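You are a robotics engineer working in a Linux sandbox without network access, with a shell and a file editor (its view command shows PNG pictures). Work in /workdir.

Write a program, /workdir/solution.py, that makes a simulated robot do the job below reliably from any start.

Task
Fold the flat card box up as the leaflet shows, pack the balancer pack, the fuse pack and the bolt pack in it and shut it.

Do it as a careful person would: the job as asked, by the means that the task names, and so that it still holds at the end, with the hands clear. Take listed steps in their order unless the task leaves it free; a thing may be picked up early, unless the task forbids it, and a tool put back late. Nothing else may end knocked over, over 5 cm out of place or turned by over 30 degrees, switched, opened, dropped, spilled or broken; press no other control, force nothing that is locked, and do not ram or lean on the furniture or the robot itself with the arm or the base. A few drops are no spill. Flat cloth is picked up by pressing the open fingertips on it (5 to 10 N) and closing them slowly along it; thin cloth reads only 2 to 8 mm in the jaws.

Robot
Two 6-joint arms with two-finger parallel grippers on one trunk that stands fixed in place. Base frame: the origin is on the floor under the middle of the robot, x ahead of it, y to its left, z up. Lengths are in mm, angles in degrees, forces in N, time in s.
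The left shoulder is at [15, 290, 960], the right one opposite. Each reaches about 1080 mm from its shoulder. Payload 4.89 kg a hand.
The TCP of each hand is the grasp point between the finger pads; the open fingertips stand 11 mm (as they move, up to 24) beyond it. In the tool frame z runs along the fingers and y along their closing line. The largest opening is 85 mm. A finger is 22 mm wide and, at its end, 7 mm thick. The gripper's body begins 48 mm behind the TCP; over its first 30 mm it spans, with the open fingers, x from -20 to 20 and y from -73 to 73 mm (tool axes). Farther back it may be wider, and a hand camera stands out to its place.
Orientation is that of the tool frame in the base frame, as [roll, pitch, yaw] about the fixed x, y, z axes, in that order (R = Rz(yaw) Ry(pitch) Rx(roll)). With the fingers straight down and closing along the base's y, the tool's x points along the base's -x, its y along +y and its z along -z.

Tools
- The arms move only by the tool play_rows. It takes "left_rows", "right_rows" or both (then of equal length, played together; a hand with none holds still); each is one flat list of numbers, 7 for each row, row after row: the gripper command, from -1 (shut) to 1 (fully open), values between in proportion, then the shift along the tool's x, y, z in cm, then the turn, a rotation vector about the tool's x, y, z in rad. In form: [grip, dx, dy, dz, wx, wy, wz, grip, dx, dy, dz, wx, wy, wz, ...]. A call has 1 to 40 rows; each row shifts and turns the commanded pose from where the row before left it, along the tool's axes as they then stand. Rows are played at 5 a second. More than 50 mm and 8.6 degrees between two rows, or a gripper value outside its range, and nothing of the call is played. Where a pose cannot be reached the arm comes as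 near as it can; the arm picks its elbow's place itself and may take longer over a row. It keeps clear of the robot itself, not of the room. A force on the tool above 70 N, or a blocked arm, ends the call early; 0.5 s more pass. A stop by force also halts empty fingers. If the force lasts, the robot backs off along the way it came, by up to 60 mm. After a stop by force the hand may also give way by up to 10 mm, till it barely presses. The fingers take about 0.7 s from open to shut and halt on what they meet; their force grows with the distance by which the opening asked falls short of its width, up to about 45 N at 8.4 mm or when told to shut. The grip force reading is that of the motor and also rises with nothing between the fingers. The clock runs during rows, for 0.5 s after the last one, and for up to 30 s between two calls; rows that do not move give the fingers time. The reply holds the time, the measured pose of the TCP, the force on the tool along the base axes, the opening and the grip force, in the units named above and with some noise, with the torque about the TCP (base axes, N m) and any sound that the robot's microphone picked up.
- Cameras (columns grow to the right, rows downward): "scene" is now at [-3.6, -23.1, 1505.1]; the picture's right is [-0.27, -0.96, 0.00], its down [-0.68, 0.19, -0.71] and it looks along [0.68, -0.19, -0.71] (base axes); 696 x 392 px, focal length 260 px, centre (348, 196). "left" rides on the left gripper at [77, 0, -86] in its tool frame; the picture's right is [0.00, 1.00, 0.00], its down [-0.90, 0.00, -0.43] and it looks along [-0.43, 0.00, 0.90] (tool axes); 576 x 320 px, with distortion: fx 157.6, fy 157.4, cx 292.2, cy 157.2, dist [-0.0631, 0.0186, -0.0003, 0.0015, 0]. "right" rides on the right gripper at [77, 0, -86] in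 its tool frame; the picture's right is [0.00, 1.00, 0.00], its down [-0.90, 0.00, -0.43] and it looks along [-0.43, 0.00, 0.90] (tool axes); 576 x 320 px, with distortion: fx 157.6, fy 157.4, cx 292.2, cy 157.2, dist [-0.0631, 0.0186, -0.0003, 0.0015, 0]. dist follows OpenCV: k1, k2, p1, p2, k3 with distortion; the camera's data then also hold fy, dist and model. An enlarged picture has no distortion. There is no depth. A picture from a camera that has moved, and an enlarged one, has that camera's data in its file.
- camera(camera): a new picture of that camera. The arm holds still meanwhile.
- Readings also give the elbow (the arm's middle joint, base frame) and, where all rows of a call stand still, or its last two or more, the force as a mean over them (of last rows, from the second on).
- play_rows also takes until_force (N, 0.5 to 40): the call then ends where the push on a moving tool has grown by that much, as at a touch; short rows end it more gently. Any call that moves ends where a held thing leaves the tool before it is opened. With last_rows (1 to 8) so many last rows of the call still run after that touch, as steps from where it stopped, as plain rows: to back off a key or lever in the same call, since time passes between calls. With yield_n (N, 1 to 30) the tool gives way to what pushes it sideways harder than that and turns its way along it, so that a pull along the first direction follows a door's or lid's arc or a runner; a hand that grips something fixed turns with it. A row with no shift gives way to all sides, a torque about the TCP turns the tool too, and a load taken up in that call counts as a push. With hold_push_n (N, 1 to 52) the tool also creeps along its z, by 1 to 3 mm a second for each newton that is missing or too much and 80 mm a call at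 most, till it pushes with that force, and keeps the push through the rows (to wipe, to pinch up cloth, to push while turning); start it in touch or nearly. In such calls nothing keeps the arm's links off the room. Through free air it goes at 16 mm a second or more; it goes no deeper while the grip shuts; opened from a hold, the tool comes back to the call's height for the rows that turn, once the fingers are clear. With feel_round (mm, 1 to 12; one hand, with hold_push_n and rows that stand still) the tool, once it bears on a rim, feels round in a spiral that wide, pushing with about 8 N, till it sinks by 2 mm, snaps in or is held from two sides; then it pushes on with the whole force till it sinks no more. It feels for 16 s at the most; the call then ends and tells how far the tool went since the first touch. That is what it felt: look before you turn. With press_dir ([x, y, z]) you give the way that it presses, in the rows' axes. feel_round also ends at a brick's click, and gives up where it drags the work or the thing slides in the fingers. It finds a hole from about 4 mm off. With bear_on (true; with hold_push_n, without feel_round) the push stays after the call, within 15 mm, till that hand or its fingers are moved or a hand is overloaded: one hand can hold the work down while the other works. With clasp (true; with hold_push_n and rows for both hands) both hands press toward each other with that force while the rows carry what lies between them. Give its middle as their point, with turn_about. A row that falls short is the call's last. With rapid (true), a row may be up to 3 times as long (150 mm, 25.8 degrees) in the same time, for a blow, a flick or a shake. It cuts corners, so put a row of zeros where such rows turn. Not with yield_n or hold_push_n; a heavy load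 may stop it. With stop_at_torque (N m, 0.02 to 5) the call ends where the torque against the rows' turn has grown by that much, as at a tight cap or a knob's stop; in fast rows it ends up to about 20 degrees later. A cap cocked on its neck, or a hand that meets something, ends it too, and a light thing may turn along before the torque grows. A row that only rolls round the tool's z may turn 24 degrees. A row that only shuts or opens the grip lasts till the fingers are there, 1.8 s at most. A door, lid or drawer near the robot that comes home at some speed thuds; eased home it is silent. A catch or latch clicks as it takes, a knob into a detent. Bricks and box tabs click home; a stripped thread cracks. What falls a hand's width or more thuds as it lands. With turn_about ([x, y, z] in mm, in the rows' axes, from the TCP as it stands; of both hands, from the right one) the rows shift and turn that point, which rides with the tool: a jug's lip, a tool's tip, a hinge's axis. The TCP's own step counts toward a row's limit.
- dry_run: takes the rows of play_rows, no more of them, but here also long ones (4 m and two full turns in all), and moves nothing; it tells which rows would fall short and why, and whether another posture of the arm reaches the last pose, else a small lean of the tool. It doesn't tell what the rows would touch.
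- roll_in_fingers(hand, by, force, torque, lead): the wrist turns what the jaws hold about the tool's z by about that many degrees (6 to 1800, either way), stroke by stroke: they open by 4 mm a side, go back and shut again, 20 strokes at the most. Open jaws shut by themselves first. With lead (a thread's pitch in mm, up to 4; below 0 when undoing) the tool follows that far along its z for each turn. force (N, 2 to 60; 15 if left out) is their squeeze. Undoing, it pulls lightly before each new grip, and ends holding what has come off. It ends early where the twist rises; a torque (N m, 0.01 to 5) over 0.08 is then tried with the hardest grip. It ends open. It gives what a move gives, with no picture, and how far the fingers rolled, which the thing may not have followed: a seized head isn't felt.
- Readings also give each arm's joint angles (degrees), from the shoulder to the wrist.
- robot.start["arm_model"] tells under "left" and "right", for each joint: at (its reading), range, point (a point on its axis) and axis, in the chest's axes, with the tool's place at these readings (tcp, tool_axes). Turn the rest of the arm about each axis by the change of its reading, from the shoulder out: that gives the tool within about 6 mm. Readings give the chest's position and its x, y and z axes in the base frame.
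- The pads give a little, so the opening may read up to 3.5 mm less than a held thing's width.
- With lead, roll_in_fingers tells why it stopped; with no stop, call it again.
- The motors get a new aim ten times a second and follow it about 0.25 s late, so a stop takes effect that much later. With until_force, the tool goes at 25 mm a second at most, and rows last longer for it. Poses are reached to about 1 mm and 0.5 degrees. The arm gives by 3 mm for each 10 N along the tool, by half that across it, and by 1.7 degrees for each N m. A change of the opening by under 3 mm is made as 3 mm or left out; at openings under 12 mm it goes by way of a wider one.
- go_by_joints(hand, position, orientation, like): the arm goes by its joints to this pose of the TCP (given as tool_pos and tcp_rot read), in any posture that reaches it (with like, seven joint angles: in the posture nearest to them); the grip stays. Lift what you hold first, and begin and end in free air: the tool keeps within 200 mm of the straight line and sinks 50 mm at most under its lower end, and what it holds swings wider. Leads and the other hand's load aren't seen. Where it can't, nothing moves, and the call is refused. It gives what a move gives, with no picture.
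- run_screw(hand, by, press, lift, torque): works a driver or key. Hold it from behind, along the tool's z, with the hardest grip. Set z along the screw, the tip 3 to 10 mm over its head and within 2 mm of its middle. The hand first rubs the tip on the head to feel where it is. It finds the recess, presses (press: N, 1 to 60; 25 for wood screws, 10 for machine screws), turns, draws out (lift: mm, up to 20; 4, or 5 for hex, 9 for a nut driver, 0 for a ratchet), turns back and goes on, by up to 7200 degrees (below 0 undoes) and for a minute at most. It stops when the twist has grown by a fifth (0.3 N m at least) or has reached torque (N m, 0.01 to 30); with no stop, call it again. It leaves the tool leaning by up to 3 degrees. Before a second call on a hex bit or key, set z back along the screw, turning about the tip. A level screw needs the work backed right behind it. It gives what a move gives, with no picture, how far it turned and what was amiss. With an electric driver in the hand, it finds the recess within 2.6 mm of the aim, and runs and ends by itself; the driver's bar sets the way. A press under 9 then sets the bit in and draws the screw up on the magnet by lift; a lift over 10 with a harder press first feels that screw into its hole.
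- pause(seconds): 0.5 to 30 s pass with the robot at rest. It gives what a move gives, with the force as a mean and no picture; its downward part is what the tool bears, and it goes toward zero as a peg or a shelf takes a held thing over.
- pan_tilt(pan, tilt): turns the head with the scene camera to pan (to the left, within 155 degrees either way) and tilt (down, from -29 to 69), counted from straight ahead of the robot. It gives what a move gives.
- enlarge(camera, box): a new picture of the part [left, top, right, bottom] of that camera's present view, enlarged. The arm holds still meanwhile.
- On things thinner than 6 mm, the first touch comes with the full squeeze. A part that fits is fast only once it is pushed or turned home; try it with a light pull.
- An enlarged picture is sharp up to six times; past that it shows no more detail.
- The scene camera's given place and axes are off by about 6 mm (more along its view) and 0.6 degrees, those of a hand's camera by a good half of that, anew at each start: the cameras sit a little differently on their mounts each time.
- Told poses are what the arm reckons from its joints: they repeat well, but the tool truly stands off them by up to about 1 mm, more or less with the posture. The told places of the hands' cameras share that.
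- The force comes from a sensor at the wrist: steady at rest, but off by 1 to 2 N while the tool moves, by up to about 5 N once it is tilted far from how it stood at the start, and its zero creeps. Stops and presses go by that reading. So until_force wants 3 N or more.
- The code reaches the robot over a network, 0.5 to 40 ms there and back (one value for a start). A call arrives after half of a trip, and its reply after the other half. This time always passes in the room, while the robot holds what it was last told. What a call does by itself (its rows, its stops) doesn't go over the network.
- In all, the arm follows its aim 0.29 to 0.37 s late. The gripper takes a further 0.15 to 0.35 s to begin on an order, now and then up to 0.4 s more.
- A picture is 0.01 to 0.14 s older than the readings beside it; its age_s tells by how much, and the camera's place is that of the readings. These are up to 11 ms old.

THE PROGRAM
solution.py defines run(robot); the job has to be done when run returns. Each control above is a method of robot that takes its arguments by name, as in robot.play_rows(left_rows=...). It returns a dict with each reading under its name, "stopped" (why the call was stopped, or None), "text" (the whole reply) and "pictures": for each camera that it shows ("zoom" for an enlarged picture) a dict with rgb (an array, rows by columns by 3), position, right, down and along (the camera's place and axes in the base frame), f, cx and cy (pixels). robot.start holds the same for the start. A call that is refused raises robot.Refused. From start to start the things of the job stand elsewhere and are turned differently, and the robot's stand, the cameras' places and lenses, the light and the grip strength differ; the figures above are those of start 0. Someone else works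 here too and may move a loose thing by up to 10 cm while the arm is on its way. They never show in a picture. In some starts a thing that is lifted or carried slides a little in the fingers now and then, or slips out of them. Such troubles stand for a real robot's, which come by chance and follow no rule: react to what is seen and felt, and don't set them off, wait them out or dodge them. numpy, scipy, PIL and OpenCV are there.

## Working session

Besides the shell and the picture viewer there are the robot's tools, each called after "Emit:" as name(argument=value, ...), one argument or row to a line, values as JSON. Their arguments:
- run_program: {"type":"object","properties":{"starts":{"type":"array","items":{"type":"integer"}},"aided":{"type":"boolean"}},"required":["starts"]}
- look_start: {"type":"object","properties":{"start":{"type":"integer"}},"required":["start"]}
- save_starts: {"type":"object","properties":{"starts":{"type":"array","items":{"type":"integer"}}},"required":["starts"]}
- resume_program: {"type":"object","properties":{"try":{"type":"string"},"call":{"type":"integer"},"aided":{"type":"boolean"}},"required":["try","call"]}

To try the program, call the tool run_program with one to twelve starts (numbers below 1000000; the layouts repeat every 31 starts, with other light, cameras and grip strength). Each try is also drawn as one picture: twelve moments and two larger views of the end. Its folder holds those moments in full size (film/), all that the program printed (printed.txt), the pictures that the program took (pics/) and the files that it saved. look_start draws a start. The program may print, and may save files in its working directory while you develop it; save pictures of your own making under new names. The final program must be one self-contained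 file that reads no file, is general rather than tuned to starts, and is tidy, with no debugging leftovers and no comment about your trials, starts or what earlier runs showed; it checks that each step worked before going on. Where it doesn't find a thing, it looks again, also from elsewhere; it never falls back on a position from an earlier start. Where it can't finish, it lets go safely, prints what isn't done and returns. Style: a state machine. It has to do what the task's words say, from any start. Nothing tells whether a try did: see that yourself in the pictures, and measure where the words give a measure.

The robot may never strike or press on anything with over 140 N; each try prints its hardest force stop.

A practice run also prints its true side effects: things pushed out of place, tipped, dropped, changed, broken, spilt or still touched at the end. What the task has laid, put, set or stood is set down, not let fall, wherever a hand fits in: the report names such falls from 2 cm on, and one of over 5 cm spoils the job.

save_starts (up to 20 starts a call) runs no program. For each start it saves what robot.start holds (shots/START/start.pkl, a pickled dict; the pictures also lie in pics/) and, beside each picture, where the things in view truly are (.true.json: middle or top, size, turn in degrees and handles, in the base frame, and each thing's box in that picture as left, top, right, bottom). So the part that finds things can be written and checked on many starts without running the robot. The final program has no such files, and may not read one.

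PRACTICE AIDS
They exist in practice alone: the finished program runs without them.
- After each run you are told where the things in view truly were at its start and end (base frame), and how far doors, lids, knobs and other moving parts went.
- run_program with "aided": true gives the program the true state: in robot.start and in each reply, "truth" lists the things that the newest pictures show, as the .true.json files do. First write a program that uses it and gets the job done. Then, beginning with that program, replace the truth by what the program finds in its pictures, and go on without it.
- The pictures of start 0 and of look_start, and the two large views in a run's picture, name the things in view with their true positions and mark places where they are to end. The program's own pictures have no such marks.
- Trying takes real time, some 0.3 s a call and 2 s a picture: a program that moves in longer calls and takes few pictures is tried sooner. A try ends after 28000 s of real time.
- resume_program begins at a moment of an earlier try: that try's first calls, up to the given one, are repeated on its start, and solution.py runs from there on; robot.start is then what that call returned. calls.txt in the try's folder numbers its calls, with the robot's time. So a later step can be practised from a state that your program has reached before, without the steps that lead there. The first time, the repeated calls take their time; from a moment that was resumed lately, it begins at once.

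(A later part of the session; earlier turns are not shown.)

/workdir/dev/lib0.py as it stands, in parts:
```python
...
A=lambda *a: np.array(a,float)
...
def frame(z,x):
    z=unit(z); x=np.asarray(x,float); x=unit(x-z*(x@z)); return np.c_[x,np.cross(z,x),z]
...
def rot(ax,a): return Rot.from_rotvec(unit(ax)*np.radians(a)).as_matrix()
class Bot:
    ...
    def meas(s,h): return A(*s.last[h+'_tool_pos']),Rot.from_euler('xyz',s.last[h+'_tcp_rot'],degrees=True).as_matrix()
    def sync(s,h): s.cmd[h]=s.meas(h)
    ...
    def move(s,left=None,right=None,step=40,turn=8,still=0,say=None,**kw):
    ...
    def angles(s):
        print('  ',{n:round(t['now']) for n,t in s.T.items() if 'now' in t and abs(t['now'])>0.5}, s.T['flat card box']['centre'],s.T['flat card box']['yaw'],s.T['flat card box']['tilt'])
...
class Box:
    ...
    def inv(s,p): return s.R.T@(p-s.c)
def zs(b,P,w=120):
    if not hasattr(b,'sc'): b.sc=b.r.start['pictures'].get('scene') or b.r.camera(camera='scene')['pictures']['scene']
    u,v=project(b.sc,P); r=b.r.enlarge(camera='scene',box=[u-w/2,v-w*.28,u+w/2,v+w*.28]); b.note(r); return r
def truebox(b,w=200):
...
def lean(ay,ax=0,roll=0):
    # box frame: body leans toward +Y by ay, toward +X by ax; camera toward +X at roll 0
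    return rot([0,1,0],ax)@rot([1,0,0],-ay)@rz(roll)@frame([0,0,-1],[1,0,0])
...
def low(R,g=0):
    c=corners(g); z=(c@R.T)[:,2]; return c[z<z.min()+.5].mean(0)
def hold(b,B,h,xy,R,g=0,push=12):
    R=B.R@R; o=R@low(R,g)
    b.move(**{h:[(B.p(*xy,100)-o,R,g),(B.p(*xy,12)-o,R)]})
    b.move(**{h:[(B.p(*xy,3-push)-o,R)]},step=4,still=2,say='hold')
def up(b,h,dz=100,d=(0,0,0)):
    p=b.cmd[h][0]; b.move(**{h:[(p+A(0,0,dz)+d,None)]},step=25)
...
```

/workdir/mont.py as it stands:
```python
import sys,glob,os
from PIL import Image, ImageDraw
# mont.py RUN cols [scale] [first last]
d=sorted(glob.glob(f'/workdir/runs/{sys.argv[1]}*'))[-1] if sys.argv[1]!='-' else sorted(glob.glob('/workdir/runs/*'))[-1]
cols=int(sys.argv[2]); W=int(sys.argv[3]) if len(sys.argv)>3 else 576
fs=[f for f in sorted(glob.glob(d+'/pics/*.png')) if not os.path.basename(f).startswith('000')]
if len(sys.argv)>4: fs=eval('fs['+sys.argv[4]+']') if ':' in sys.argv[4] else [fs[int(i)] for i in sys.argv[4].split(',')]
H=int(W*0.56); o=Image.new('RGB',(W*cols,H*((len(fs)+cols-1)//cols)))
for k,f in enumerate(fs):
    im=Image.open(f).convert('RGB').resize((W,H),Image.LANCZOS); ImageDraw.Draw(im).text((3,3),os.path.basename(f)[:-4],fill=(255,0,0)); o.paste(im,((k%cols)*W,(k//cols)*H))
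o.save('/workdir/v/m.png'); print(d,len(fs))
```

Emit:
run_program(
  starts=[9],
  aided=true,
)

```text
start 9: the program ran to its end; ended at 38 s after 26 calls; force stops 0; side effects: spares box is still touched; picture: runs/010_start9/film.png
truly, at the start (base frame, mm): flat card box middle [741.0, -273.0, 741.0], turned -177.0 degrees; balancer pack middle [1004.0, 16.0, 749.0], turned 147.0 degrees; flat card box inside top [741.0, -275.0, 743.0], turned -177.0 degrees; fuse pack middle [975.0, -87.0, 748.0], turned -7.0 degrees; bolt pack middle [786.0, 66.0, 748.0], turned -43.0 degrees; flat card box right lid wing middle [646.0, -481.0, 741.0], turned to 0.0 degrees (shut 90.0, open 0.0); flat card box right back ear middle [628.0, -380.0, 741.0], turned to 0.0 degrees (shut 90.0, open 0.0); flat card box lid middle [753.0, -471.0, 741.0], turned to -0.0 degrees (shut 90.0, open 0.0); flat card box back wall middle [747.0, -375.0, 741.0], turned to -0.0 degrees (shut 90.0, open 0.0); flat card box lid flap middle [759.0, -563.0, 741.0], turned to 0.0 degrees (shut 90.0, open 0.0); flat card box right side middle [622.0, -280.0, 741.0], turned to -0.0 degrees (shut 90.0, open 0.0); flat card box left lid wing middle [861.0, -468.0, 741.0], turned to 0.0 degrees (shut 90.0, open 0.0); flat card box left back ear middle [866.0, -366.0, 741.0], turned to 0.0 degrees (shut 90.0, open 0.0); flat card box left side middle [860.0, -266.0, 741.0], turned to -0.0 degrees (shut 90.0, open 0.0); flat card box right front ear middle [616.0, -181.0, 741.0], turned to -0.0 degrees (shut 90.0, open 0.0); flat card box front wall middle [735.0, -172.0, 741.0], turned to -0.0 degrees (shut 90.0, open 0.0)
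truly, at the end (base frame, mm): flat card box middle [696.0, -232.0, 741.0], turned -178.0 degrees; balancer pack middle [1004.0, 16.0, 749.0], turned 147.0 degrees; flat card box inside top [696.0, -234.0, 743.0], turned -178.0 degrees; fuse pack middle [975.0, -87.0, 748.0], turned -7.0 degrees; bolt pack middle [786.0, 66.0, 748.0], turned -43.0 degrees; flat card box front wall middle [691.0, -130.0, 742.0], turned to 0.0 degrees (shut 90.0, open 0.0); flat card box left side middle [815.0, -227.0, 742.0], turned to 0.0 degrees (shut 90.0, open 0.0); flat card box wall top middle [690.0, -100.0, 742.0], turned to -0.0 degrees (shut 90.0, open 0.0); flat card box left front ear middle [810.0, -127.0, 742.0], turned to 0.0 degrees (shut 90.0, open 0.0); flat card box right side middle [576.0, -237.0, 742.0], turned to 0.0 degrees (shut 90.0, open 0.0); flat card box right front ear middle [573.0, -137.0, 742.0], turned to 0.0 degrees (shut 90.0, open 0.0); flat card box back wall middle [700.0, -334.0, 741.0], turned to 0.0 degrees (shut 90.0, open 0.0); flat card box inner wall middle [689.0, -69.0, 742.0], turned to -0.0 degrees (shut 90.0, open 0.0); flat card box left back ear middle [818.0, -327.0, 742.0], turned to 0.0 degrees (shut 90.0, open 0.0); flat card box right back ear middle [581.0, -337.0, 742.0], turned to 0.0 degrees (shut 90.0, open 0.0); flat card box lid middle [704.0, -430.0, 741.0], turned to -0.0 degrees (shut 90.0, open 0.0)
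truly, parts that move: flat card box right lid wing turns from 90 (shut) to 0 (open) degrees: 0 at the start, 0 to 0 on the way, 0 at the end; flat card box right back ear turns from 90 (shut) to 0 (open) degrees: 0 at the start, 0 to 0 on the way, 0 at the end; flat card box lid turns from 90 (shut) to 0 (open) degrees: -0 at the start, -0 to -0 on the way, -0 at the end; flat card box back wall turns from 90 (shut) to 0 (open) degrees: -0 at the start, -0 to -0 on the way, 0 at the end; flat card box lid flap turns from 90 (shut) to 0 (open) degrees: 0 at the start, 0 to 0 on the way, 0 at the end; flat card box right side turns from 90 (shut) to 0 (open) degrees: -0 at the start, -0 to -0 on the way, 0 at the end; flat card box left lid wing turns from 90 (shut) to 0 (open) degrees: 0 at the start, 0 to 0 on the way, 0 at the end; flat card box left back ear turns from 90 (shut) to 0 (open) degrees: 0 at the start, 0 to 0 on the way, 0 at the end
   {} [741.0, -273.0, 741.0] -177.0 0
hold right t 4.7 p [ 742.  -292.9  753.8] err [-0.2  0.1  4.9] F [-3.3 -0.4  9.1] w 85.5
drag right t 6.6 p [ 696.4 -235.6  753.4] err [ 1.4 -0.6  4.5] F [ 1.7 -2.   8.1] w 86.1
   {} [704.0, -230.0, 742.0] -179.0 0
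hold left t 16.1 p [ 683.8 -201.8  763.7] err [ 0.5  0.3 19.3] F [-8.3  2.2 33.4] w 0.0
   {} [704.0, -230.0, 741.0] -179.0 0
r right t 19.9 p [ 873.9 -212.3  774.5] err [-0.1 -0.2  1. ] F [ 0.9 -1.3  0.2] w 0.0
   STOP stopped in row 8 (right hand): the force on the tool changed by as much as was asked; the commanded pose now lies on the row's line, as far along as the tool got
touch right t 22.1 p [ 874.3 -212.9  762.9] err [0. 0. 0.] F [ 0.7 -1.1  2.7] w 0.0
z0 -1.1346096908265508
u=58 right t 25.4 p [ 863.9 -211.6  763.2] err [-0.1  0.7 -0.2] F [ 1.4 -1.3 -0.4] w 0.0
     L [ 684.9 -202.3  764.7] [-0.9 -2.7  2.7]
u=55 right t 26.9 p [ 861.5 -211.4  763.5] err [0.5 1.  0.1] F [ 4.  -1.3  0. ] w 0.0
     L [ 684.7 -202.4  764.7] [-1.6 -2.4  2.7]
u=53 right t 28.2 p [ 860.1 -211.8  763.9] err [1.1 0.7 0.5] F [ 4.6 -1.6  0. ] w 0.0
     L [ 684.5 -202.6  764.7] [-1.9 -2.7  3.1]
u=53 right t 29.5 p [ 860.  -211.7  763.9] err [1.  0.8 0.5] F [ 4.4 -1.5  0. ] w 0.0
     L [ 684.5 -202.6  764.7] [-2.1 -3.   2.7]
u=51 right t 30.8 p [ 858.  -212.2  763.7] err [1.  0.3 0.3] F [ 4.8 -1.1 -0.2] w 0.0
     L [ 684.5 -202.6  764.7] [-2.3 -2.5  2.7]
u=51 right t 32.1 p [ 858.  -212.2  763.7] err [1.  0.3 0.3] F [ 4.6 -1.2  0.3] w 0.0
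     L [ 684.5 -202.6  764.7] [-2.  -2.7  3.2]
   {} [701.0, -231.0, 741.0] -178.0 0
lift right t 35.3 p [ 845.  -211.3  787.5] err [ 0.1  0.4 -0.1] F [ 1.2 -1.5 -0.4] w 0.0
   {} [695.0, -232.0, 741.0] -178.0 0
wait right t 36.9 p [ 845.  -211.3  787.4] err [ 0.1  0.4 -0.2] F [ 1.1 -1.6 -0.5] w 0.0
   {} [695.0, -232.0, 741.0] -178.0 0
off right t 38.4 p [ 863.7 -210.4  798.5] err [-0.2  0.5 -0.1] F [ 0.7 -1.3 -0.6] w 0.0
   {} [696.0, -232.0, 741.0] -178.0 0
```

```bash
cd /workdir; cat >> dev/lib0.py <<'EOF'
def bear(b,B,h,xy,R,g=0,n=30,z=100):
    R=B.R@R; o=R@low(R,g)
    b.move(**{h:[(B.p(*xy,z)-o,R,g),(B.p(*xy,12)-o,R),(B.p(*xy,5)-o,R),(B.p(*xy,2)-o,R)]})
    b.move(**{h:[(None,None)]*3},hold_push_n=n,bear_on=True,press_dir=[float(v) for v in R.T@A(0,0,-1)],say='bear')
    b.sync(h)
EOF
sed -i "s/hold(b,B,'left',(20,-20),lean(-35),0,22)/bear(b,B,'left',(20,-20),lean(-35),0,30)/; s/(58,55,53,53,51,51)/(58,55,53,51)/" dev/e5.py; cat >> dev/e5.py <<'EOF'
    up(b,'right',100,(-50,-150,0))
    p=b.meas('left')[0]; b.sync('left')
    b.move(left=[(p+A(0,0,30),None)],still=3,say='release')
    hold(b,B,'left',(20,-20),lean(-35),0,20)
    b.move(left=[(None,None)],right=[(b.cmd['right'][0]+A(0,0,-50),None)],still=2,say='both')
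    b.move(left=[(None,None)],right=[(b.cmd['right'][0]+A(0,0,-100),None)],step=4,until_force=4,say='both')
    b.move(left=[(None,None)],right=[(b.cmd['right'][0]+A(0,0,50),None)],still=2,say='both')
EOF
cat dev/lib0.py dev/e5.py > solution.py
```

```text
(no output)
```

Emit:
run_program(
  starts=[9],
  aided=true,
)

```text
start 9: the program ran to its end; ended at 52 s after 31 calls; force stops 0; side effects: spares box is still touched; picture: runs/011_start9/film.png
truly, at the start (base frame, mm): flat card box middle [741.0, -273.0, 741.0], turned -177.0 degrees; balancer pack middle [1004.0, 16.0, 749.0], turned 147.0 degrees; flat card box inside top [741.0, -275.0, 743.0], turned -177.0 degrees; fuse pack middle [975.0, -87.0, 748.0], turned -7.0 degrees; bolt pack middle [786.0, 66.0, 748.0], turned -43.0 degrees; flat card box right lid wing middle [646.0, -481.0, 741.0], turned to 0.0 degrees (shut 90.0, open 0.0); flat card box right back ear middle [628.0, -380.0, 741.0], turned to 0.0 degrees (shut 90.0, open 0.0); flat card box lid middle [753.0, -471.0, 741.0], turned to -0.0 degrees (shut 90.0, open 0.0); flat card box back wall middle [747.0, -375.0, 741.0], turned to -0.0 degrees (shut 90.0, open 0.0); flat card box lid flap middle [759.0, -563.0, 741.0], turned to 0.0 degrees (shut 90.0, open 0.0); flat card box right side middle [622.0, -280.0, 741.0], turned to -0.0 degrees (shut 90.0, open 0.0); flat card box left lid wing middle [861.0, -468.0, 741.0], turned to 0.0 degrees (shut 90.0, open 0.0); flat card box left back ear middle [866.0, -366.0, 741.0], turned to 0.0 degrees (shut 90.0, open 0.0); flat card box left side middle [860.0, -266.0, 741.0], turned to -0.0 degrees (shut 90.0, open 0.0); flat card box right front ear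 middle [616.0, -181.0, 741.0], turned to -0.0 degrees (shut 90.0, open 0.0); flat card box front wall middle [735.0, -172.0, 741.0], turned to -0.0 degrees (shut 90.0, open 0.0)
truly, at the end (base frame, mm): flat card box middle [706.0, -231.0, 741.0], turned -179.0 degrees; balancer pack middle [1004.0, 16.0, 749.0], turned 147.0 degrees; flat card box inside top [706.0, -233.0, 743.0], turned -179.0 degrees; fuse pack middle [975.0, -87.0, 748.0], turned -7.0 degrees; bolt pack middle [786.0, 66.0, 748.0], turned -43.0 degrees; flat card box front wall middle [704.0, -130.0, 742.0], turned to 0.0 degrees (shut 90.0, open 0.0); flat card box left back ear middle [826.0, -329.0, 745.0], turned to -0.3 degrees (shut 90.0, open 0.0); flat card box left lid wing middle [817.0, -431.0, 742.0], turned to 0.0 degrees (shut 90.0, open 0.0); flat card box right side middle [587.0, -233.0, 742.0], turned to 0.0 degrees (shut 90.0, open 0.0); flat card box wall top middle [704.0, -99.0, 742.0], turned to -0.0 degrees (shut 90.0, open 0.0); flat card box right front ear middle [585.0, -133.0, 742.0], turned to -0.0 degrees (shut 90.0, open 0.0); flat card box back wall middle [708.0, -333.0, 742.0], turned to 0.0 degrees (shut 90.0, open 0.0); flat card box inner wall middle [703.0, -68.0, 742.0], turned to -0.0 degrees (shut 90.0, open 0.0); flat card box left side middle [825.0, -229.0, 745.0], turned to 7.6 degrees (shut 90.0, open 0.0); flat card box lid middle [709.0, -430.0, 742.0], turned to -0.0 degrees (shut 90.0, open 0.0); flat card box left front ear middle [823.0, -129.0, 745.0], turned to 0.0 degrees (shut 90.0, open 0.0)
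truly, parts that move: flat card box right lid wing turns from 90 (shut) to 0 (open) degrees: 0 at the start, 0 to 0 on the way, 0 at the end; flat card box right back ear turns from 90 (shut) to 0 (open) degrees: 0 at the start, 0 to 0 on the way, 0 at the end; flat card box lid turns from 90 (shut) to 0 (open) degrees: -0 at the start, -0 to -0 on the way, -0 at the end; flat card box back wall turns from 90 (shut) to 0 (open) degrees: -0 at the start, -0 to -0 on the way, 0 at the end; flat card box lid flap turns from 90 (shut) to 0 (open) degrees: 0 at the start, 0 to 0 on the way, 0 at the end; flat card box right side turns from 90 (shut) to 0 (open) degrees: -0 at the start, -0 to -0 on the way, 0 at the end; flat card box left lid wing turns from 90 (shut) to 0 (open) degrees: 0 at the start, 0 to 0 on the way, 0 at the end; flat card box left back ear turns from 90 (shut) to 0 (open) degrees: 0 at the start, -0.3 to 0 on the way, -0.3 at the end
t t 6.6 p [ 696.5 -235.8  753.3] err [ 1.5 -0.8  4.4] F [ 1.6 -2.2  8.1] w 86.1
   {} [704.0, -230.0, 742.0] -179.0 0
bear left t 15.0 p [ 683.7 -201.7  763.7] err [ 0.3  0.3 -1.7] F [-6.4  0.7 24.2] w 0.0
   {} [704.0, -230.0, 741.0] -179.0 0
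r right t 18.9 p [ 874.4 -213.   774.5] err [ 0.3 -0.1  1. ] F [ 1.1 -1.5  0.2] w 0.0
   STOP stopped in row 8 (right hand): the force on the tool changed by as much as was asked; the commanded pose now lies on the row's line, as far along as the tool got
touch right t 21.1 p [ 874.5 -213.5  763.2] err [0. 0. 0.] F [ 0.4 -2.2  1.3] w 0.0
z0 -0.8346096908264828
u=58 right t 23.4 p [ 864.7 -212.8  762.9] err [ 0.6  0.3 -0.8] F [ 1.6 -1.3  0.4] w 0.0
     L [ 683.9 -201.8  763.7] [-6.4  0.4 29.7]
u=55 right t 24.9 p [ 861.5 -213.3  762.9] err [ 0.4 -0.1 -0.8] F [ 3.3 -0.5  0.4] w 0.0
     L [ 683.9 -201.8  763.7] [-6.3  0.6 29.7]
u=53 right t 26.2 p [ 861.3 -213.3  763.3] err [ 2.2 -0.1 -0.4] F [ 8.5 -1.8 -0.3] w 0.0
     L [ 683.9 -201.9  763.7] [-6.7  0.7 30.5]
u=51 right t 27.7 p [ 861.2 -213.1  764.1] err [4.1 0.2 0.4] F [11.8 -1.7 -0.2] w 0.0
     L [ 683.9 -201.9  763.7] [-6.7  0.9 30.1]
   {'left side': 1} [704.0, -230.0, 741.0] -179.0 0
lift right t 31.0 p [ 852.5 -213.4  791.3] err [4.2 0.1 3.4] F [15.1  0.6  3.5] w 0.0
   {'left side': 32} [704.0, -231.0, 741.0] -179.0 0
wait right t 32.5 p [ 852.4 -213.5  791.4] err [ 4.1 -0.   3.5] F [15.2 -0.1  3.7] w 0.0
   {'left side': 32} [704.0, -231.0, 741.0] -179.0 0
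off right t 34.1 p [ 867.2 -213.3  798.2] err [-0.2 -0.2 -0.7] F [ 0.3 -1.6 -0.5] w 0.0
   {'left side': 12} [704.0, -231.0, 741.0] -179.0 0
release left t 37.9 p [ 683.9 -202.2  776.5] err [  0.   -0.1 -17.2] F [-0.2 -2.9 -1.3] w 0.0
hold left t 42.3 p [ 683.5 -201.9  763.6] err [ 0.1  0.1 17.2] F [-14.7   5.9  61.5] w 0.0
both left t 44.8 p [ 683.6 -202.   763.6] err [ 0.2 -0.  17.2] F [-14.3   5.3  61. ] w 0.0
both right t 44.8 p [ 817.6 -363.4  847.1] err [ 0.2 -0.3 -1.8] F [ 1.3 -1.4 -0.1] w 0.0
   STOP stopped in row 23 (right hand): the force on the tool changed by as much as was asked; the commanded pose now lies on the row's line, as far along as the tool got
both left t 49.8 p [ 684.7 -202.   764.5] err [0. 0. 0.] F [-1.7 -1.8  3.5] w 0.0
both right t 49.8 p [ 819.1 -363.1  766. ] err [0. 0. 0.] F [ 0.3 -2.2  2.6] w 0.0
both left t 52.2 p [ 685.1 -202.2  764.6] err [ 0.4 -0.2  0.1] F [-0.6 -2.2  3.3] w 0.0
both right t 52.2 p [ 817.7 -363.   817.6] err [-1.4  0.1  1.6] F [ 1.3 -1.6 -0.7] w 0.0
```

```bash
cd /workdir
cat > dev/lib1.py <<'EOF'
X,Y,Z=np.eye(3)
def sc(a): return np.sin(np.radians(a)),np.cos(np.radians(a))
def release(b,h,dz=100):
    p=b.meas(h)[0]; b.sync(h)
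    b.move(**{h:[(p+A(0,0,25),None),(p+A(0,0,dz+17),None)]},step=25,still=3); b.sync(h)
def paddle(out,cam,side,under):
    """x-face toward the panel. cam=+1: camera outward. side: lean vector along the hinge (deg). returns R, contact point (tool frame)"""
    R=frame(-Z,out*cam)
    if np.linalg.norm(side): R=rot(np.cross(Z,side),np.linalg.norm(side))@R
    c=A(-11*cam,low(R)[1],24)
    return rot(np.cross(Z,out),under)@R,c
def pry(b,B,h,hinge,out,L,cam,side,amax=45,table=True):
    R,c=paddle(out,cam,side,0); R=B.R@R; o=R@c
    def at(u,w): return (B.p(hinge+out*u+Z*(1.5+w))-o,R,0)
    b.move(**{h:[at(L+10,100),at(L+10,8)]},still=1)
    b.move(**{h:[at(L+10,-8)]},step=2,until_force=3)
    z0=B.inv(b.cmd[h][0]+o)[2]
    o=o-A(0,0,z0+.6)
    b.move(**{h:[at(L+8,-1.5)]},still=1)
    b.move(**{h:[at(L-8,-1.5)]},step=2,until_force=5,say='edge')
    u0=(B.inv(b.cmd[h][0]+o)-hinge)@out; print('z0',z0,'u0',u0)
    def arc(a,r):
        s,c=sc(a); return at(r*c+1.5*s,r*s-1.5*c)
    b.move(**{h:[arc(0,u0-4)]*2+[arc(a,u0-4) for a in np.linspace(0,amax,int(np.radians(amax)*L/5)+2)]},say='pry')
    b.move(**{h:[arc(a,u0-3) for a in np.linspace(amax,amax*.55,4)]+[arc(amax*.5,u0+14)]})
def fold(b,B,h,hinge,out,L,cam,side,under,a0,a1,lap=13,back=True,high=True):
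    R,c=paddle(out,cam,side,under); R=B.R@R; o=R@c
    def at(u,w): return (B.p(hinge+out*u+Z*(1.5+w))-o,R,0)
    su,cu=sc(under)
    def uw(a):
        s,c=sc(a)
        if a<90-under: return A(L*c+1.5*s-lap*su,L*s-1.5*c-lap*cu)
        return A((L-lap)*c+1.5*s,(L-lap)*s-1.5*c)
    w0=uw(a0)[1]
    b.move(**{h:([at(L+10,100)] if high else [])+[at(L+10,w0)]})
    n=int(np.radians(a1-a0)*L/7)+2
    b.move(**{h:[at(*uw(a)) for a in np.linspace(a0,a1,n)]},step=8,still=2,say='fold')
    zs(b,B.p(hinge),140); b.angles()
    if back: b.move(**{h:[at(*uw(a)) for a in np.linspace(a1,.565*a1-20,8)]+[at(*(uw(.565*a1-20)+A(5,40)))]})
def ear(b,B,h,sx,sy,R,a1=160,r=42,z=16):
    H=A(91.4*sx,70.7*sy,z); pts=np.array([[x,y,zz] for x,y,zz in ((11,6.5,24),(7,12.5,17)) for x in (x,-x) for y in (y,-y)])-A(0,0,24)
    pts=pts@R.T
    def at(a,dz=0,gap=0):
        s,c=sc(a); e=A(-sx*s,sy*c,0); n=A(sx*c,sy*s,0)
        p=H+e*r+n*(1.5+gap-(pts@n).min())+Z*dz
        return (B.p(p-R[:,2]*24),B.R@R,0)
    b.move(**{h:[at(0,70,18),at(0,0,18)]})
    b.move(**{h:[at(a) for a in np.linspace(0,a1,20)]},step=9,still=2,say='ear')
    zs(b,B.p(H),140); b.angles()
    b.move(**{h:[at(a) for a in np.linspace(a1,70,8)]+[at(70,70)]})
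EOF
cat > dev/e6.py <<'EOF'
def run(robot):
    b=Bot(robot)
    B=truebox(b)
    R=lean(0)
    hold(b,B,'right',(0,20),R,85,5)
    G=Box((685,-200),180)
    p,Q=b.cmd['right']
    b.move(right=[(G.p(B.inv(p)),G.R@R)],step=20,still=2,say='drag')
    up(b,'right',20);up(b,'right',100,(-50,-150,0))
    B=truebox(b)
    bear(b,B,'left',(0,-35),lean(-35),0,30)
    fold(b,B,'right',A(91.4,35,0),X,55,1,Y*30,35,-5,165)
    up(b,'right',30); truebox(b)
    pry(b,B,'right',A(-91.4,20,0),-X,55,-1,Y*30,55)
    truebox(b)
    fold(b,B,'right',A(-91.4,35,0),-X,55,-1,Y*30,0,17,165,high=False)
    up(b,'right',30); B=truebox(b)
    ear(b,B,'right',-1,1,lean(0))
    ear(b,B,'right',1,1,lean(0))
    b.move(right=[(B.p(0,200,150),None)]); B=truebox(b)
    release(b,'left')
    b.move(left=[(B.p(0,-150,130),B.R@lean(0))])
    bear(b,B,'right',(0,50),lean(38),0,30)
    ear(b,B,'left',-1,-1,lean(0))
    ear(b,B,'left',1,-1,lean(0))
    b.move(left=[(B.p(0,-210,130),None)]); B=truebox(b)
EOF
cat dev/lib0.py dev/lib1.py dev/e6.py > solution.py; cat > pr.sh <<'EOF'
#!/bin/bash
cd /workdir; cat $(ls -d runs/*|tail -1)/printed.txt | grep -v 'STOP stopped in row.*changed by as much' | cut -c1-${1:-260}
EOF
chmod +x pr.sh
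```

```text
(no output)
```

Emit:
run_program(
  starts=[9],
  aided=true,
)

```text
start 9: the program ran to its end; ended at 104 s after 52 calls; force stops 2, the hardest at 80 N; side effects: spares box is still touched; picture: runs/012_start9/film.png
truly, at the start (base frame, mm): flat card box middle [741.0, -273.0, 741.0], turned -177.0 degrees; balancer pack middle [1004.0, 16.0, 749.0], turned 147.0 degrees; flat card box inside top [741.0, -275.0, 743.0], turned -177.0 degrees; fuse pack middle [975.0, -87.0, 748.0], turned -7.0 degrees; bolt pack middle [786.0, 66.0, 748.0], turned -43.0 degrees; flat card box right lid wing middle [646.0, -481.0, 741.0], turned to 0.0 degrees (shut 90.0, open 0.0); flat card box right back ear middle [628.0, -380.0, 741.0], turned to 0.0 degrees (shut 90.0, open 0.0); flat card box lid middle [753.0, -471.0, 741.0], turned to -0.0 degrees (shut 90.0, open 0.0); flat card box back wall middle [747.0, -375.0, 741.0], turned to -0.0 degrees (shut 90.0, open 0.0); flat card box lid flap middle [759.0, -563.0, 741.0], turned to 0.0 degrees (shut 90.0, open 0.0); flat card box right side middle [622.0, -280.0, 741.0], turned to -0.0 degrees (shut 90.0, open 0.0); flat card box left lid wing middle [861.0, -468.0, 741.0], turned to 0.0 degrees (shut 90.0, open 0.0); flat card box left back ear middle [866.0, -366.0, 741.0], turned to 0.0 degrees (shut 90.0, open 0.0); flat card box left side middle [860.0, -266.0, 741.0], turned to -0.0 degrees (shut 90.0, open 0.0); flat card box right front ear middle [616.0, -181.0, 741.0], turned to -0.0 degrees (shut 90.0, open 0.0); flat card box front wall middle [735.0, -172.0, 741.0], turned to -0.0 degrees (shut 90.0, open 0.0)
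truly, at the end (base frame, mm): flat card box middle [705.0, -209.0, 741.0], turned -180.0 degrees; balancer pack middle [1004.0, 16.0, 749.0], turned 147.0 degrees; flat card box inside top [705.0, -211.0, 743.0], turned -180.0 degrees; fuse pack middle [975.0, -87.0, 748.0], turned -7.0 degrees; bolt pack middle [786.0, 66.0, 748.0], turned -43.0 degrees; flat card box back wall middle [705.0, -311.0, 741.0], turned to 0.0 degrees (shut 90.0, open 0.0); flat card box right back ear middle [603.0, -310.0, 767.0], turned to -3.3 degrees (shut 90.0, open 0.0); flat card box right side middle [604.0, -210.0, 768.0], turned to 70.7 degrees (shut 90.0, open 0.0); flat card box left back ear middle [824.0, -308.0, 742.0], turned to 1.1 degrees (shut 90.0, open 0.0); flat card box left side middle [824.0, -208.0, 742.0], turned to 0.1 degrees (shut 90.0, open 0.0); flat card box inner wall middle [704.0, -46.0, 742.0], turned to 0.0 degrees (shut 90.0, open 0.0); flat card box lid middle [706.0, -407.0, 742.0], turned to -0.0 degrees (shut 90.0, open 0.0); flat card box wall top middle [704.0, -76.0, 742.0], turned to 0.4 degrees (shut 90.0, open 0.0); flat card box right front ear middle [631.0, -135.0, 777.0], turned to 83.5 degrees (shut 90.0, open 0.0); flat card box front wall middle [704.0, -107.0, 742.0], turned to -0.0 degrees (shut 90.0, open 0.0); flat card box right lid wing middle [598.0, -411.0, 742.0], turned to 0.0 degrees (shut 90.0, open 0.0)
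truly, parts that move: flat card box right lid wing turns from 90 (shut) to 0 (open) degrees: 0 at the start, 0 to 0 on the way, 0 at the end; flat card box right back ear turns from 90 (shut) to 0 (open) degrees: 0 at the start, -28.4 to 0 on the way, -3.3 at the end; flat card box lid turns from 90 (shut) to 0 (open) degrees: -0 at the start, -0 to -0 on the way, -0 at the end; flat card box back wall turns from 90 (shut) to 0 (open) degrees: -0 at the start, -0 to 4 on the way, 0 at the end; flat card box lid flap turns from 90 (shut) to 0 (open) degrees: 0 at the start, 0 to 0 on the way, -0 at the end; flat card box right side turns from 90 (shut) to 0 (open) degrees: -0 at the start, -0 to 147.4 on the way, 70.7 at the end; flat card box left lid wing turns from 90 (shut) to 0 (open) degrees: 0 at the start, 0 to 0 on the way, 0 at the end; flat card box left back ear turns from 90 (shut) to 0 (open) degrees: 0 at the start, 0 to 1.1 on the way, 1.1 at the end
179.0 0
   {'right back ear': -11, 'right side': 77, 'right front ear': -11} [695.0, -217.0, 741.0] -179.0 0
   STOP stopped in row 8 (right hand): the force on the tool changed by as much as was asked; the commanded pose now lies on the row's line, as far along as the tool got
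   STOP stopped in row 7 (right hand): the force on the tool changed by as much as was asked; the commanded pose now lies on the row's line, as far along as the tool got
edge right t 37.4 p [ 853.2 -239.3  763.9] err [0. 0. 0.] F [ 0.5 -1.7 -0.2] w 0.0
z0 -1.2346096908265736 u0 56.43069625694628
pry right t 40.9 p [ 828.1 -240.2  806.7] err [ 0.   0.2 -0.3] F [ 1.3 -1.6 -0.3] w 0.0
   {'right back ear': -11, 'right side': 77, 'right front ear': -11} [696.0, -217.0, 741.0] -179.0 0
fold right t 49.2 p [ 756.8 -256.9  778.7] err [-0.  -0.5  0.8] F [ 0.8 -1.6  0.3] w 0.0
   {'right back ear': -11, 'right side': 77, 'right front ear': -11} [696.0, -217.0, 741.0] -179.0 0
   {'right back ear': -11, 'right side': 77, 'right front ear': -11} [696.0, -217.0, 741.0] -179.0 0
ear right t 60.6 p [ 760.3 -252.4  780.4] err [-0.1 -0.3  0.4] F [-0.2 -0.7 -0.3] w 0.0
   {'right back ear': -11, 'right side': 77, 'right front ear': -11} [696.0, -217.0, 741.0] -179.0 0
   STOP stopped in row 7 (right hand): the force on the tool passed its limit at 70 N (the readings are from after the stop); the commanded pose is now the measured one
   STOP stopped in row 7 (right hand): the force on the tool passed its limit at 80 N (the readings are from after the stop); the commanded pose is now the measured one
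ear right t 67.2 p [ 596.1 -335.6  814.6] err [0. 0. 0.] F [-1.1  1.7  8.7] w 0.0
   {'right back ear': -2, 'back wall': 4, 'right side': 86, 'right front ear': -11} [696.0, -217.0, 747.0] -179.0 4
   {'right back ear': -3, 'right side': 79, 'right front ear': -11} [701.0, -207.0, 742.0] -179.0 0
bear right t 80.8 p [ 701.5 -267.7  763.7] err [-0.7 -1.  -1.2] F [-7.2 -0.1 28.3] w 0.0
ear left t 89.1 p [ 764.6 -169.7  779.8] err [ 0.5 -0.  -0.2] F [ 0.3  0.1 -0.2] w 0.0
   {'right back ear': -3, 'right side': 79, 'left back ear': 1, 'right front ear': -11} [702.0, -208.0, 741.0] -179.0 0
ear left t 99.4 p [ 636.9 -172.4  780.6] err [ 0.4 -0.2  0.6] F [0.9 0.7 0.5] w 0.0
   {'right back ear': -3, 'right side': 74, 'left back ear': 1, 'right front ear': 158} [705.0, -209.0, 741.0] -180.0 0
   {'right back ear': -3, 'right side': 71, 'left back ear': 1, 'right front ear': 84} [705.0, -209.0, 741.0] -180.0 0
```

```bash
cd /workdir; python3 mont.py - 4 480 2:; ./pr.sh | head -16
```

```text
/workdir/runs/012_start9 11
   {} [741.0, -273.0, 741.0] -177.0 0
hold right t 4.7 p [ 741.9 -292.8  753.8] err [-0.3  0.2  4.9] F [-3.5 -0.5 10.2] w 85.5
drag right t 6.8 p [ 686.3 -220.6  753.4] err [ 1.3 -0.6  4.5] F [ 1.7 -2.4  8.2] w 85.5
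   {} [694.0, -216.0, 742.0] -179.0 0
bear left t 15.2 p [ 693.7 -172.6  763.5] err [ 0.4 -0.1 -1.9] F [-7.   0.2 25.2] w 0.0
fold right t 24.4 p [ 618.  -259.6  777.4] err [-2.6 -1.1 10.2] F [-10.1  -1.7  25.5] w 0.0
   {'right back ear': -28, 'right side': 147, 'right front ear': -28} [695.0, -217.0, 741.0] -179.0 0
   {'right back ear': -11, 'right side': 77, 'right front ear': -11} [695.0, -217.0, 741.0] -179.0 0
edge right t 37.4 p [ 853.2 -239.3  763.9] err [0. 0. 0.] F [ 0.5 -1.7 -0.2] w 0.0
z0 -1.2346096908265736 u0 56.43069625694628
pry right t 40.9 p [ 828.1 -240.2  806.7] err [ 0.   0.2 -0.3] F [ 1.3 -1.6 -0.3] w 0.0
   {'right back ear': -11, 'right side': 77, 'right front ear': -11} [696.0, -217.0, 741.0] -179.0 0
fold right t 49.2 p [ 756.8 -256.9  778.7] err [-0.  -0.5  0.8] F [ 0.8 -1.6  0.3] w 0.0
   {'right back ear': -11, 'right side': 77, 'right front ear': -11} [696.0, -217.0, 741.0] -179.0 0
   {'right back ear': -11, 'right side': 77, 'right front ear': -11} [696.0, -217.0, 741.0] -179.0 0
ear right t 60.6 p [ 760.3 -252.4  780.4] err [-0.1 -0.3  0.4] F [-0.2 -0.7 -0.3] w 0.0
```

View /workdir/v/m.png

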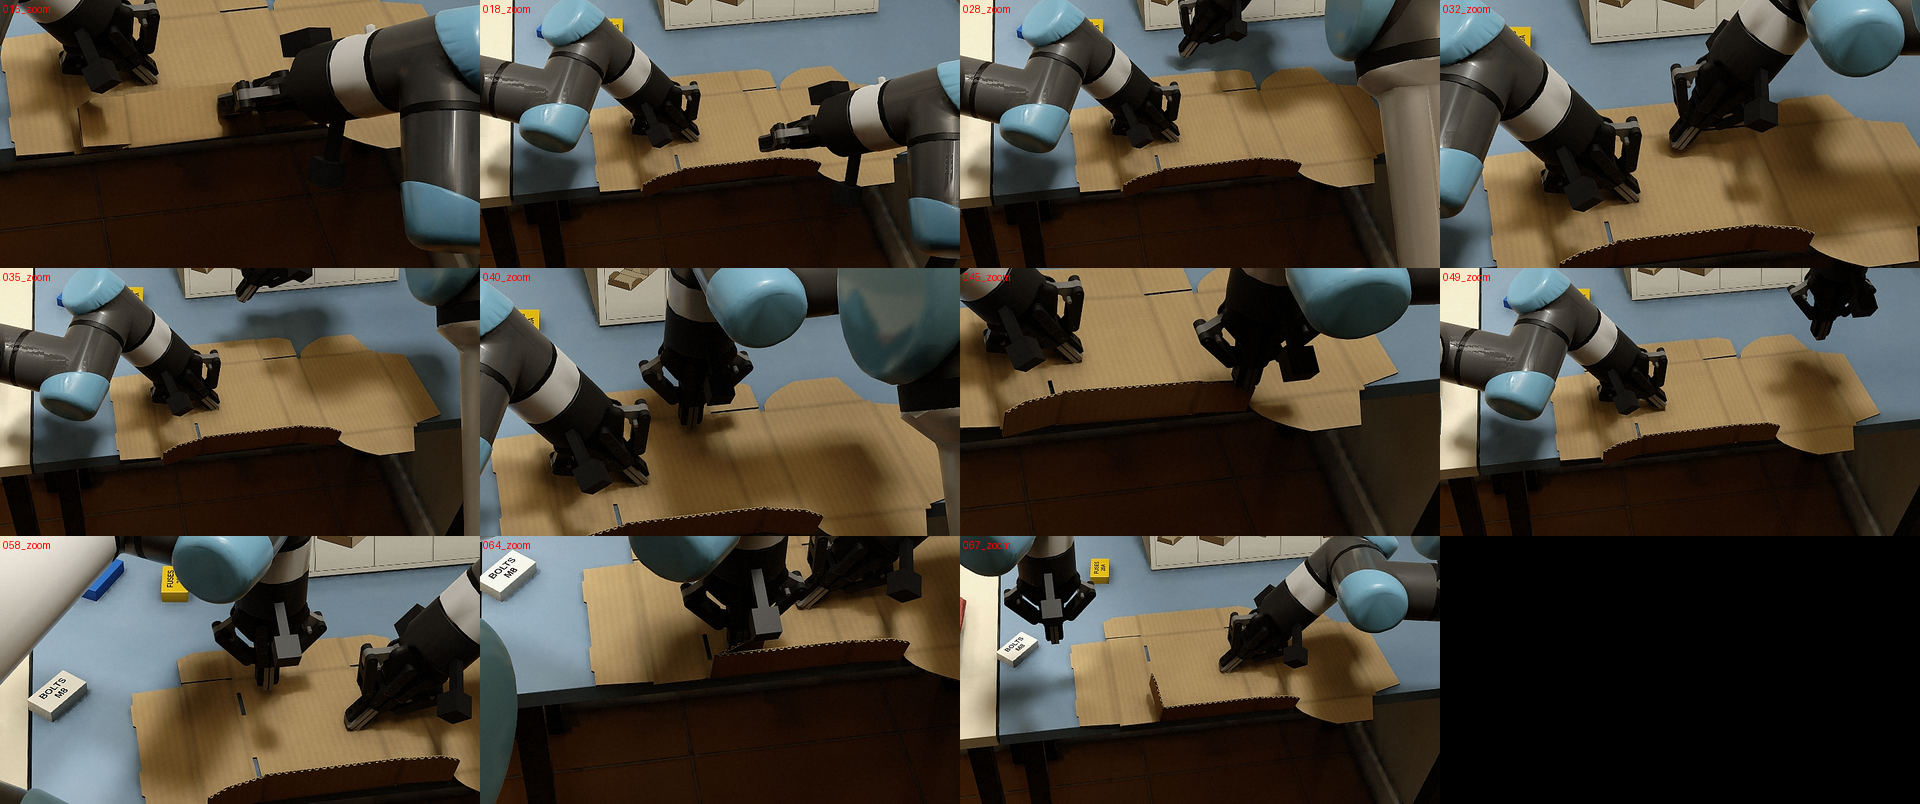

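```bash
cd /workdir; python3 - <<'EOF'
s=open('dev/lib1.py').read()
a=s.index("    o=o-A(0,0,z0+.6)"); e=s.index("def fold(")
s=s[:a]+'''    o=o-A(0,0,z0-.5)
    u0=L-6
    b.move(**{h:[at(u0,-1.5)]},step=4,still=2,say='edge')
    def arc(a,r):
        s,c=sc(a); return at(r*c+1.5*s,r*s-1.5*c)
    b.move(**{h:[arc(a,u0) for a in np.linspace(0,amax,int(np.radians(amax)*L/5)+2)]},say='pry')
    b.move(**{h:[arc(a,u0+2) for a in np.linspace(amax,amax*.55,4)]+[arc(amax*.5,L+14)]})
'''+s[e:]
s=s.replace("at(0,70,18),at(0,0,18)","at(0,70,38),at(0,0,38)")
s=s.replace("back=True,high=True):","back=True,high=True,wait=0):").replace("    if back: b.move","    while wait>0: b.r.pause(seconds=min(30,wait)); wait-=30\n    if back: b.move")
s=s.replace("+[at(*(uw(.565*a1-20)+A(5,40)))]})","+[at(L+10,uw(.565*a1-20)[1])]})\n    zs(b,B.p(hinge),140); b.angles()")
open('dev/lib1.py','w').write(s)
s=open('dev/e6.py').read()
a=s.index("    bear(b,B,'left'")
s=s[:a]+'''    bear(b,B,'left',(0,-35),lean(-35),0,40)
    fold(b,B,'right',A(91.4,35,0),X,55,1,Y*30,35,-5,143)
    for w in (0,0,5,15,30,60): 
        print('wait',w); fold(b,B,'right',A(91.4,35,0),X,55,1,Y*30,35,55,143,high=False,wait=w)
    up(b,'right',60)
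    pry(b,B,'right',A(-91.4,-10,0),-X,55,-1,Y*30,55)
    truebox(b)
    fold(b,B,'right',A(-91.4,35,0),-X,55,-1,Y*30,0,17,150,high=False,wait=30)
    up(b,'right',60); B=truebox(b)
'''
open('dev/e7.py','w').write(s)
EOF
cat dev/lib0.py dev/lib1.py dev/e7.py > solution.py
```

```text
(no output)
```

Emit:
run_program(
  starts=[9],
  aided=true,
)

```text
start 9: the program ran to its end; ended at 245 s after 64 calls; force stops 0; side effects: spares box is still touched; picture: runs/013_start9/film.png
truly, at the start (base frame, mm): flat card box middle [741.0, -273.0, 741.0], turned -177.0 degrees; balancer pack middle [1004.0, 16.0, 749.0], turned 147.0 degrees; flat card box inside top [741.0, -275.0, 743.0], turned -177.0 degrees; fuse pack middle [975.0, -87.0, 748.0], turned -7.0 degrees; bolt pack middle [786.0, 66.0, 748.0], turned -43.0 degrees; flat card box right lid wing middle [646.0, -481.0, 741.0], turned to 0.0 degrees (shut 90.0, open 0.0); flat card box right back ear middle [628.0, -380.0, 741.0], turned to 0.0 degrees (shut 90.0, open 0.0); flat card box lid middle [753.0, -471.0, 741.0], turned to -0.0 degrees (shut 90.0, open 0.0); flat card box back wall middle [747.0, -375.0, 741.0], turned to -0.0 degrees (shut 90.0, open 0.0); flat card box lid flap middle [759.0, -563.0, 741.0], turned to 0.0 degrees (shut 90.0, open 0.0); flat card box right side middle [622.0, -280.0, 741.0], turned to -0.0 degrees (shut 90.0, open 0.0); flat card box left lid wing middle [861.0, -468.0, 741.0], turned to 0.0 degrees (shut 90.0, open 0.0); flat card box left back ear middle [866.0, -366.0, 741.0], turned to 0.0 degrees (shut 90.0, open 0.0); flat card box left side middle [860.0, -266.0, 741.0], turned to -0.0 degrees (shut 90.0, open 0.0);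 flat card box right front ear middle [616.0, -181.0, 741.0], turned to -0.0 degrees (shut 90.0, open 0.0); flat card box front wall middle [735.0, -172.0, 741.0], turned to -0.0 degrees (shut 90.0, open 0.0)
truly, at the end (base frame, mm): flat card box middle [697.0, -218.0, 741.0], turned -179.0 degrees; balancer pack middle [1004.0, 16.0, 749.0], turned 147.0 degrees; flat card box inside top [697.0, -220.0, 743.0], turned -179.0 degrees; fuse pack middle [975.0, -87.0, 748.0], turned -7.0 degrees; bolt pack middle [786.0, 66.0, 748.0], turned -43.0 degrees; flat card box front wall middle [696.0, -116.0, 742.0], turned to 0.0 degrees (shut 90.0, open 0.0); flat card box wall top middle [696.0, -86.0, 742.0], turned to -0.0 degrees (shut 90.0, open 0.0); flat card box left side middle [791.0, -217.0, 769.0], turned to 85.6 degrees (shut 90.0, open 0.0); flat card box right side middle [601.0, -219.0, 769.0], turned to 81.2 degrees (shut 90.0, open 0.0); flat card box left front ear middle [794.0, -117.0, 769.0], turned to -8.6 degrees (shut 90.0, open 0.0); flat card box right front ear middle [600.0, -119.0, 769.0], turned to -1.2 degrees (shut 90.0, open 0.0); flat card box inner wall middle [695.0, -55.0, 742.0], turned to -0.0 degrees (shut 90.0, open 0.0); flat card box left back ear middle [796.0, -317.0, 769.0], turned to -8.6 degrees (shut 90.0, open 0.0); flat card box back wall middle [698.0, -320.0, 741.0], turned to 0.0 degrees (shut 90.0, open 0.0); flat card box right back ear middle [602.0, -319.0, 769.0], turned to -1.2 degrees (shut 90.0, open 0.0); flat card box left lid wing middle [807.0, -419.0, 742.0], turned to 0.0 degrees (shut 90.0, open 0.0)
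truly, parts that move: flat card box right lid wing turns from 90 (shut) to 0 (open) degrees: 0 at the start, 0 to 0 on the way, 0 at the end; flat card box right back ear turns from 90 (shut) to 0 (open) degrees: 0 at the start, -4.2 to 0 on the way, -1.2 at the end; flat card box lid turns from 90 (shut) to 0 (open) degrees: -0 at the start, -0 to -0 on the way, -0 at the end; flat card box back wall turns from 90 (shut) to 0 (open) degrees: -0 at the start, -0 to -0 on the way, 0 at the end; flat card box lid flap turns from 90 (shut) to 0 (open) degrees: 0 at the start, 0 to 0 on the way, 0 at the end; flat card box right side turns from 90 (shut) to 0 (open) degrees: -0 at the start, -0 to 136.7 on the way, 81.2 at the end; flat card box left lid wing turns from 90 (shut) to 0 (open) degrees: 0 at the start, 0 to 0 on the way, 0 at the end; flat card box left back ear turns from 90 (shut) to 0 (open) degrees: 0 at the start, -20.5 to 0 on the way, -8.6 at the end
 right t 41.2 p [ 614.  -260.   783.3] err [-0.7 -1.2  1.9] F [-3.2 -0.5  4.5] w 0.0
   {'right back ear': -4, 'right side': 136, 'right front ear': -4} [697.0, -218.0, 741.0] -179.0 0
   {'right back ear': -1, 'right side': 78, 'right front ear': -1} [697.0, -218.0, 741.0] -179.0 0
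wait 5
fold right t 49.6 p [ 614.2 -260.4  783.3] err [-0.5 -1.6  1.9] F [-3.  -0.3  4.8] w 0.0
   {'right back ear': -4, 'right side': 136, 'right front ear': -4} [697.0, -218.0, 741.0] -179.0 0
   {'right back ear': -1, 'right side': 81, 'right front ear': -1} [697.0, -218.0, 741.0] -179.0 0
wait 15
fold right t 63.5 p [ 614.1 -260.1  782.8] err [-0.6 -1.3  1.4] F [-3.9 -0.9  3.9] w 0.0
   {'right back ear': -4, 'right side': 136, 'right front ear': -4} [697.0, -218.0, 741.0] -179.0 0
   {'right back ear': -1, 'right side': 81, 'right front ear': -1} [698.0, -218.0, 741.0] -179.0 0
wait 30
fold right t 87.5 p [ 614.4 -260.8  783.1] err [-0.3 -2.   1.7] F [-3.  -0.7  4.4] w 0.0
   {'right back ear': -3, 'right side': 136, 'right front ear': -3} [698.0, -218.0, 741.0] -179.0 0
   {'right back ear': -1, 'right side': 81, 'right front ear': -1} [698.0, -218.0, 741.0] -179.0 0
wait 60
fold right t 126.4 p [ 614.6 -261.4  783. ] err [-0.1 -2.6  1.6] F [-2.9 -1.1  3.4] w 0.0
   {'right back ear': -2, 'right side': 136, 'right front ear': -2} [698.0, -218.0, 741.0] -179.0 0
   {'right back ear': -1, 'right side': 81, 'right front ear': -1} [699.0, -218.0, 741.0] -179.0 0
   STOP stopped in row 8 (right hand): the force on the tool changed by as much as was asked; the commanded pose now lies on the row's line, as far along as the tool got
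edge right t 199.1 p [ 853.7 -213.7  765.8] err [ 6.3 -1.1  3.3] F [21.8 -3.2  0.3] w 0.0
pry right t 202.2 p [ 830.9 -214.3  807.7] err [ 3.2 -1.6  4.4] F [10.3 -4.5  6.9] w 0.0
   {'right back ear': -1, 'right side': 81, 'left side': 24, 'right front ear': -1} [697.0, -218.0, 741.0] -179.0 0
fold right t 210.4 p [ 765.4 -258.   791.4] err [2.4 0.  3.6] F [ 8.4 -0.5  6.5] w 0.0
   {'right back ear': -1, 'right side': 81, 'left back ear': -16, 'left side': 142, 'right front ear': -1, 'left front ear': -16} [697.0, -218.0, 741.0] -179.0 0
   {'right back ear': -1, 'right side': 81, 'left back ear': -9, 'left side': 86, 'right front ear': -1, 'left front ear': -9} [697.0, -218.0, 741.0] -179.0 0
   {'right back ear': -1, 'right side': 81, 'left back ear': -9, 'left side': 86, 'right front ear': -1, 'left front ear': -9} [697.0, -218.0, 741.0] -179.0 0
```

```bash
cd /workdir; ./pr.sh | sed -n 5,20p
```

```text
bear left t 15.0 p [ 696.4 -173.6  763.5] err [ 0.6 -0.1 -1.9] F [-7.7  0.2 28.8] w 0.0
fold right t 24.4 p [ 613.9 -259.2  783.8] err [-0.8 -0.4  2.4] F [-2.9  0.4  4.7] w 0.0
   {'right back ear': -4, 'right side': 137, 'right front ear': -4} [696.0, -218.0, 741.0] -179.0 0
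   {'right back ear': -1, 'right side': 71, 'right front ear': -1} [696.0, -218.0, 741.0] -179.0 0
wait 0
fold right t 32.8 p [ 614.1 -259.7  783.4] err [-0.6 -0.9  2. ] F [-3.1 -0.5  4.9] w 0.0
   {'right back ear': -4, 'right side': 137, 'right front ear': -4} [696.0, -218.0, 741.0] -179.0 0
   {'right back ear': -1, 'right side': 75, 'right front ear': -1} [696.0, -218.0, 741.0] -179.0 0
wait 0
fold right t 41.2 p [ 614.  -260.   783.3] err [-0.7 -1.2  1.9] F [-3.2 -0.5  4.5] w 0.0
   {'right back ear': -4, 'right side': 136, 'right front ear': -4} [697.0, -218.0, 741.0] -179.0 0
   {'right back ear': -1, 'right side': 78, 'right front ear': -1} [697.0, -218.0, 741.0] -179.0 0
wait 5
fold right t 49.6 p [ 614.2 -260.4  783.3] err [-0.5 -1.6  1.9] F [-3.  -0.3  4.8] w 0.0
   {'right back ear': -4, 'right side': 136, 'right front ear': -4} [697.0, -218.0, 741.0] -179.0 0
   {'right back ear': -1, 'right side': 81, 'right front ear': -1} [697.0, -218.0, 741.0] -179.0 0
```

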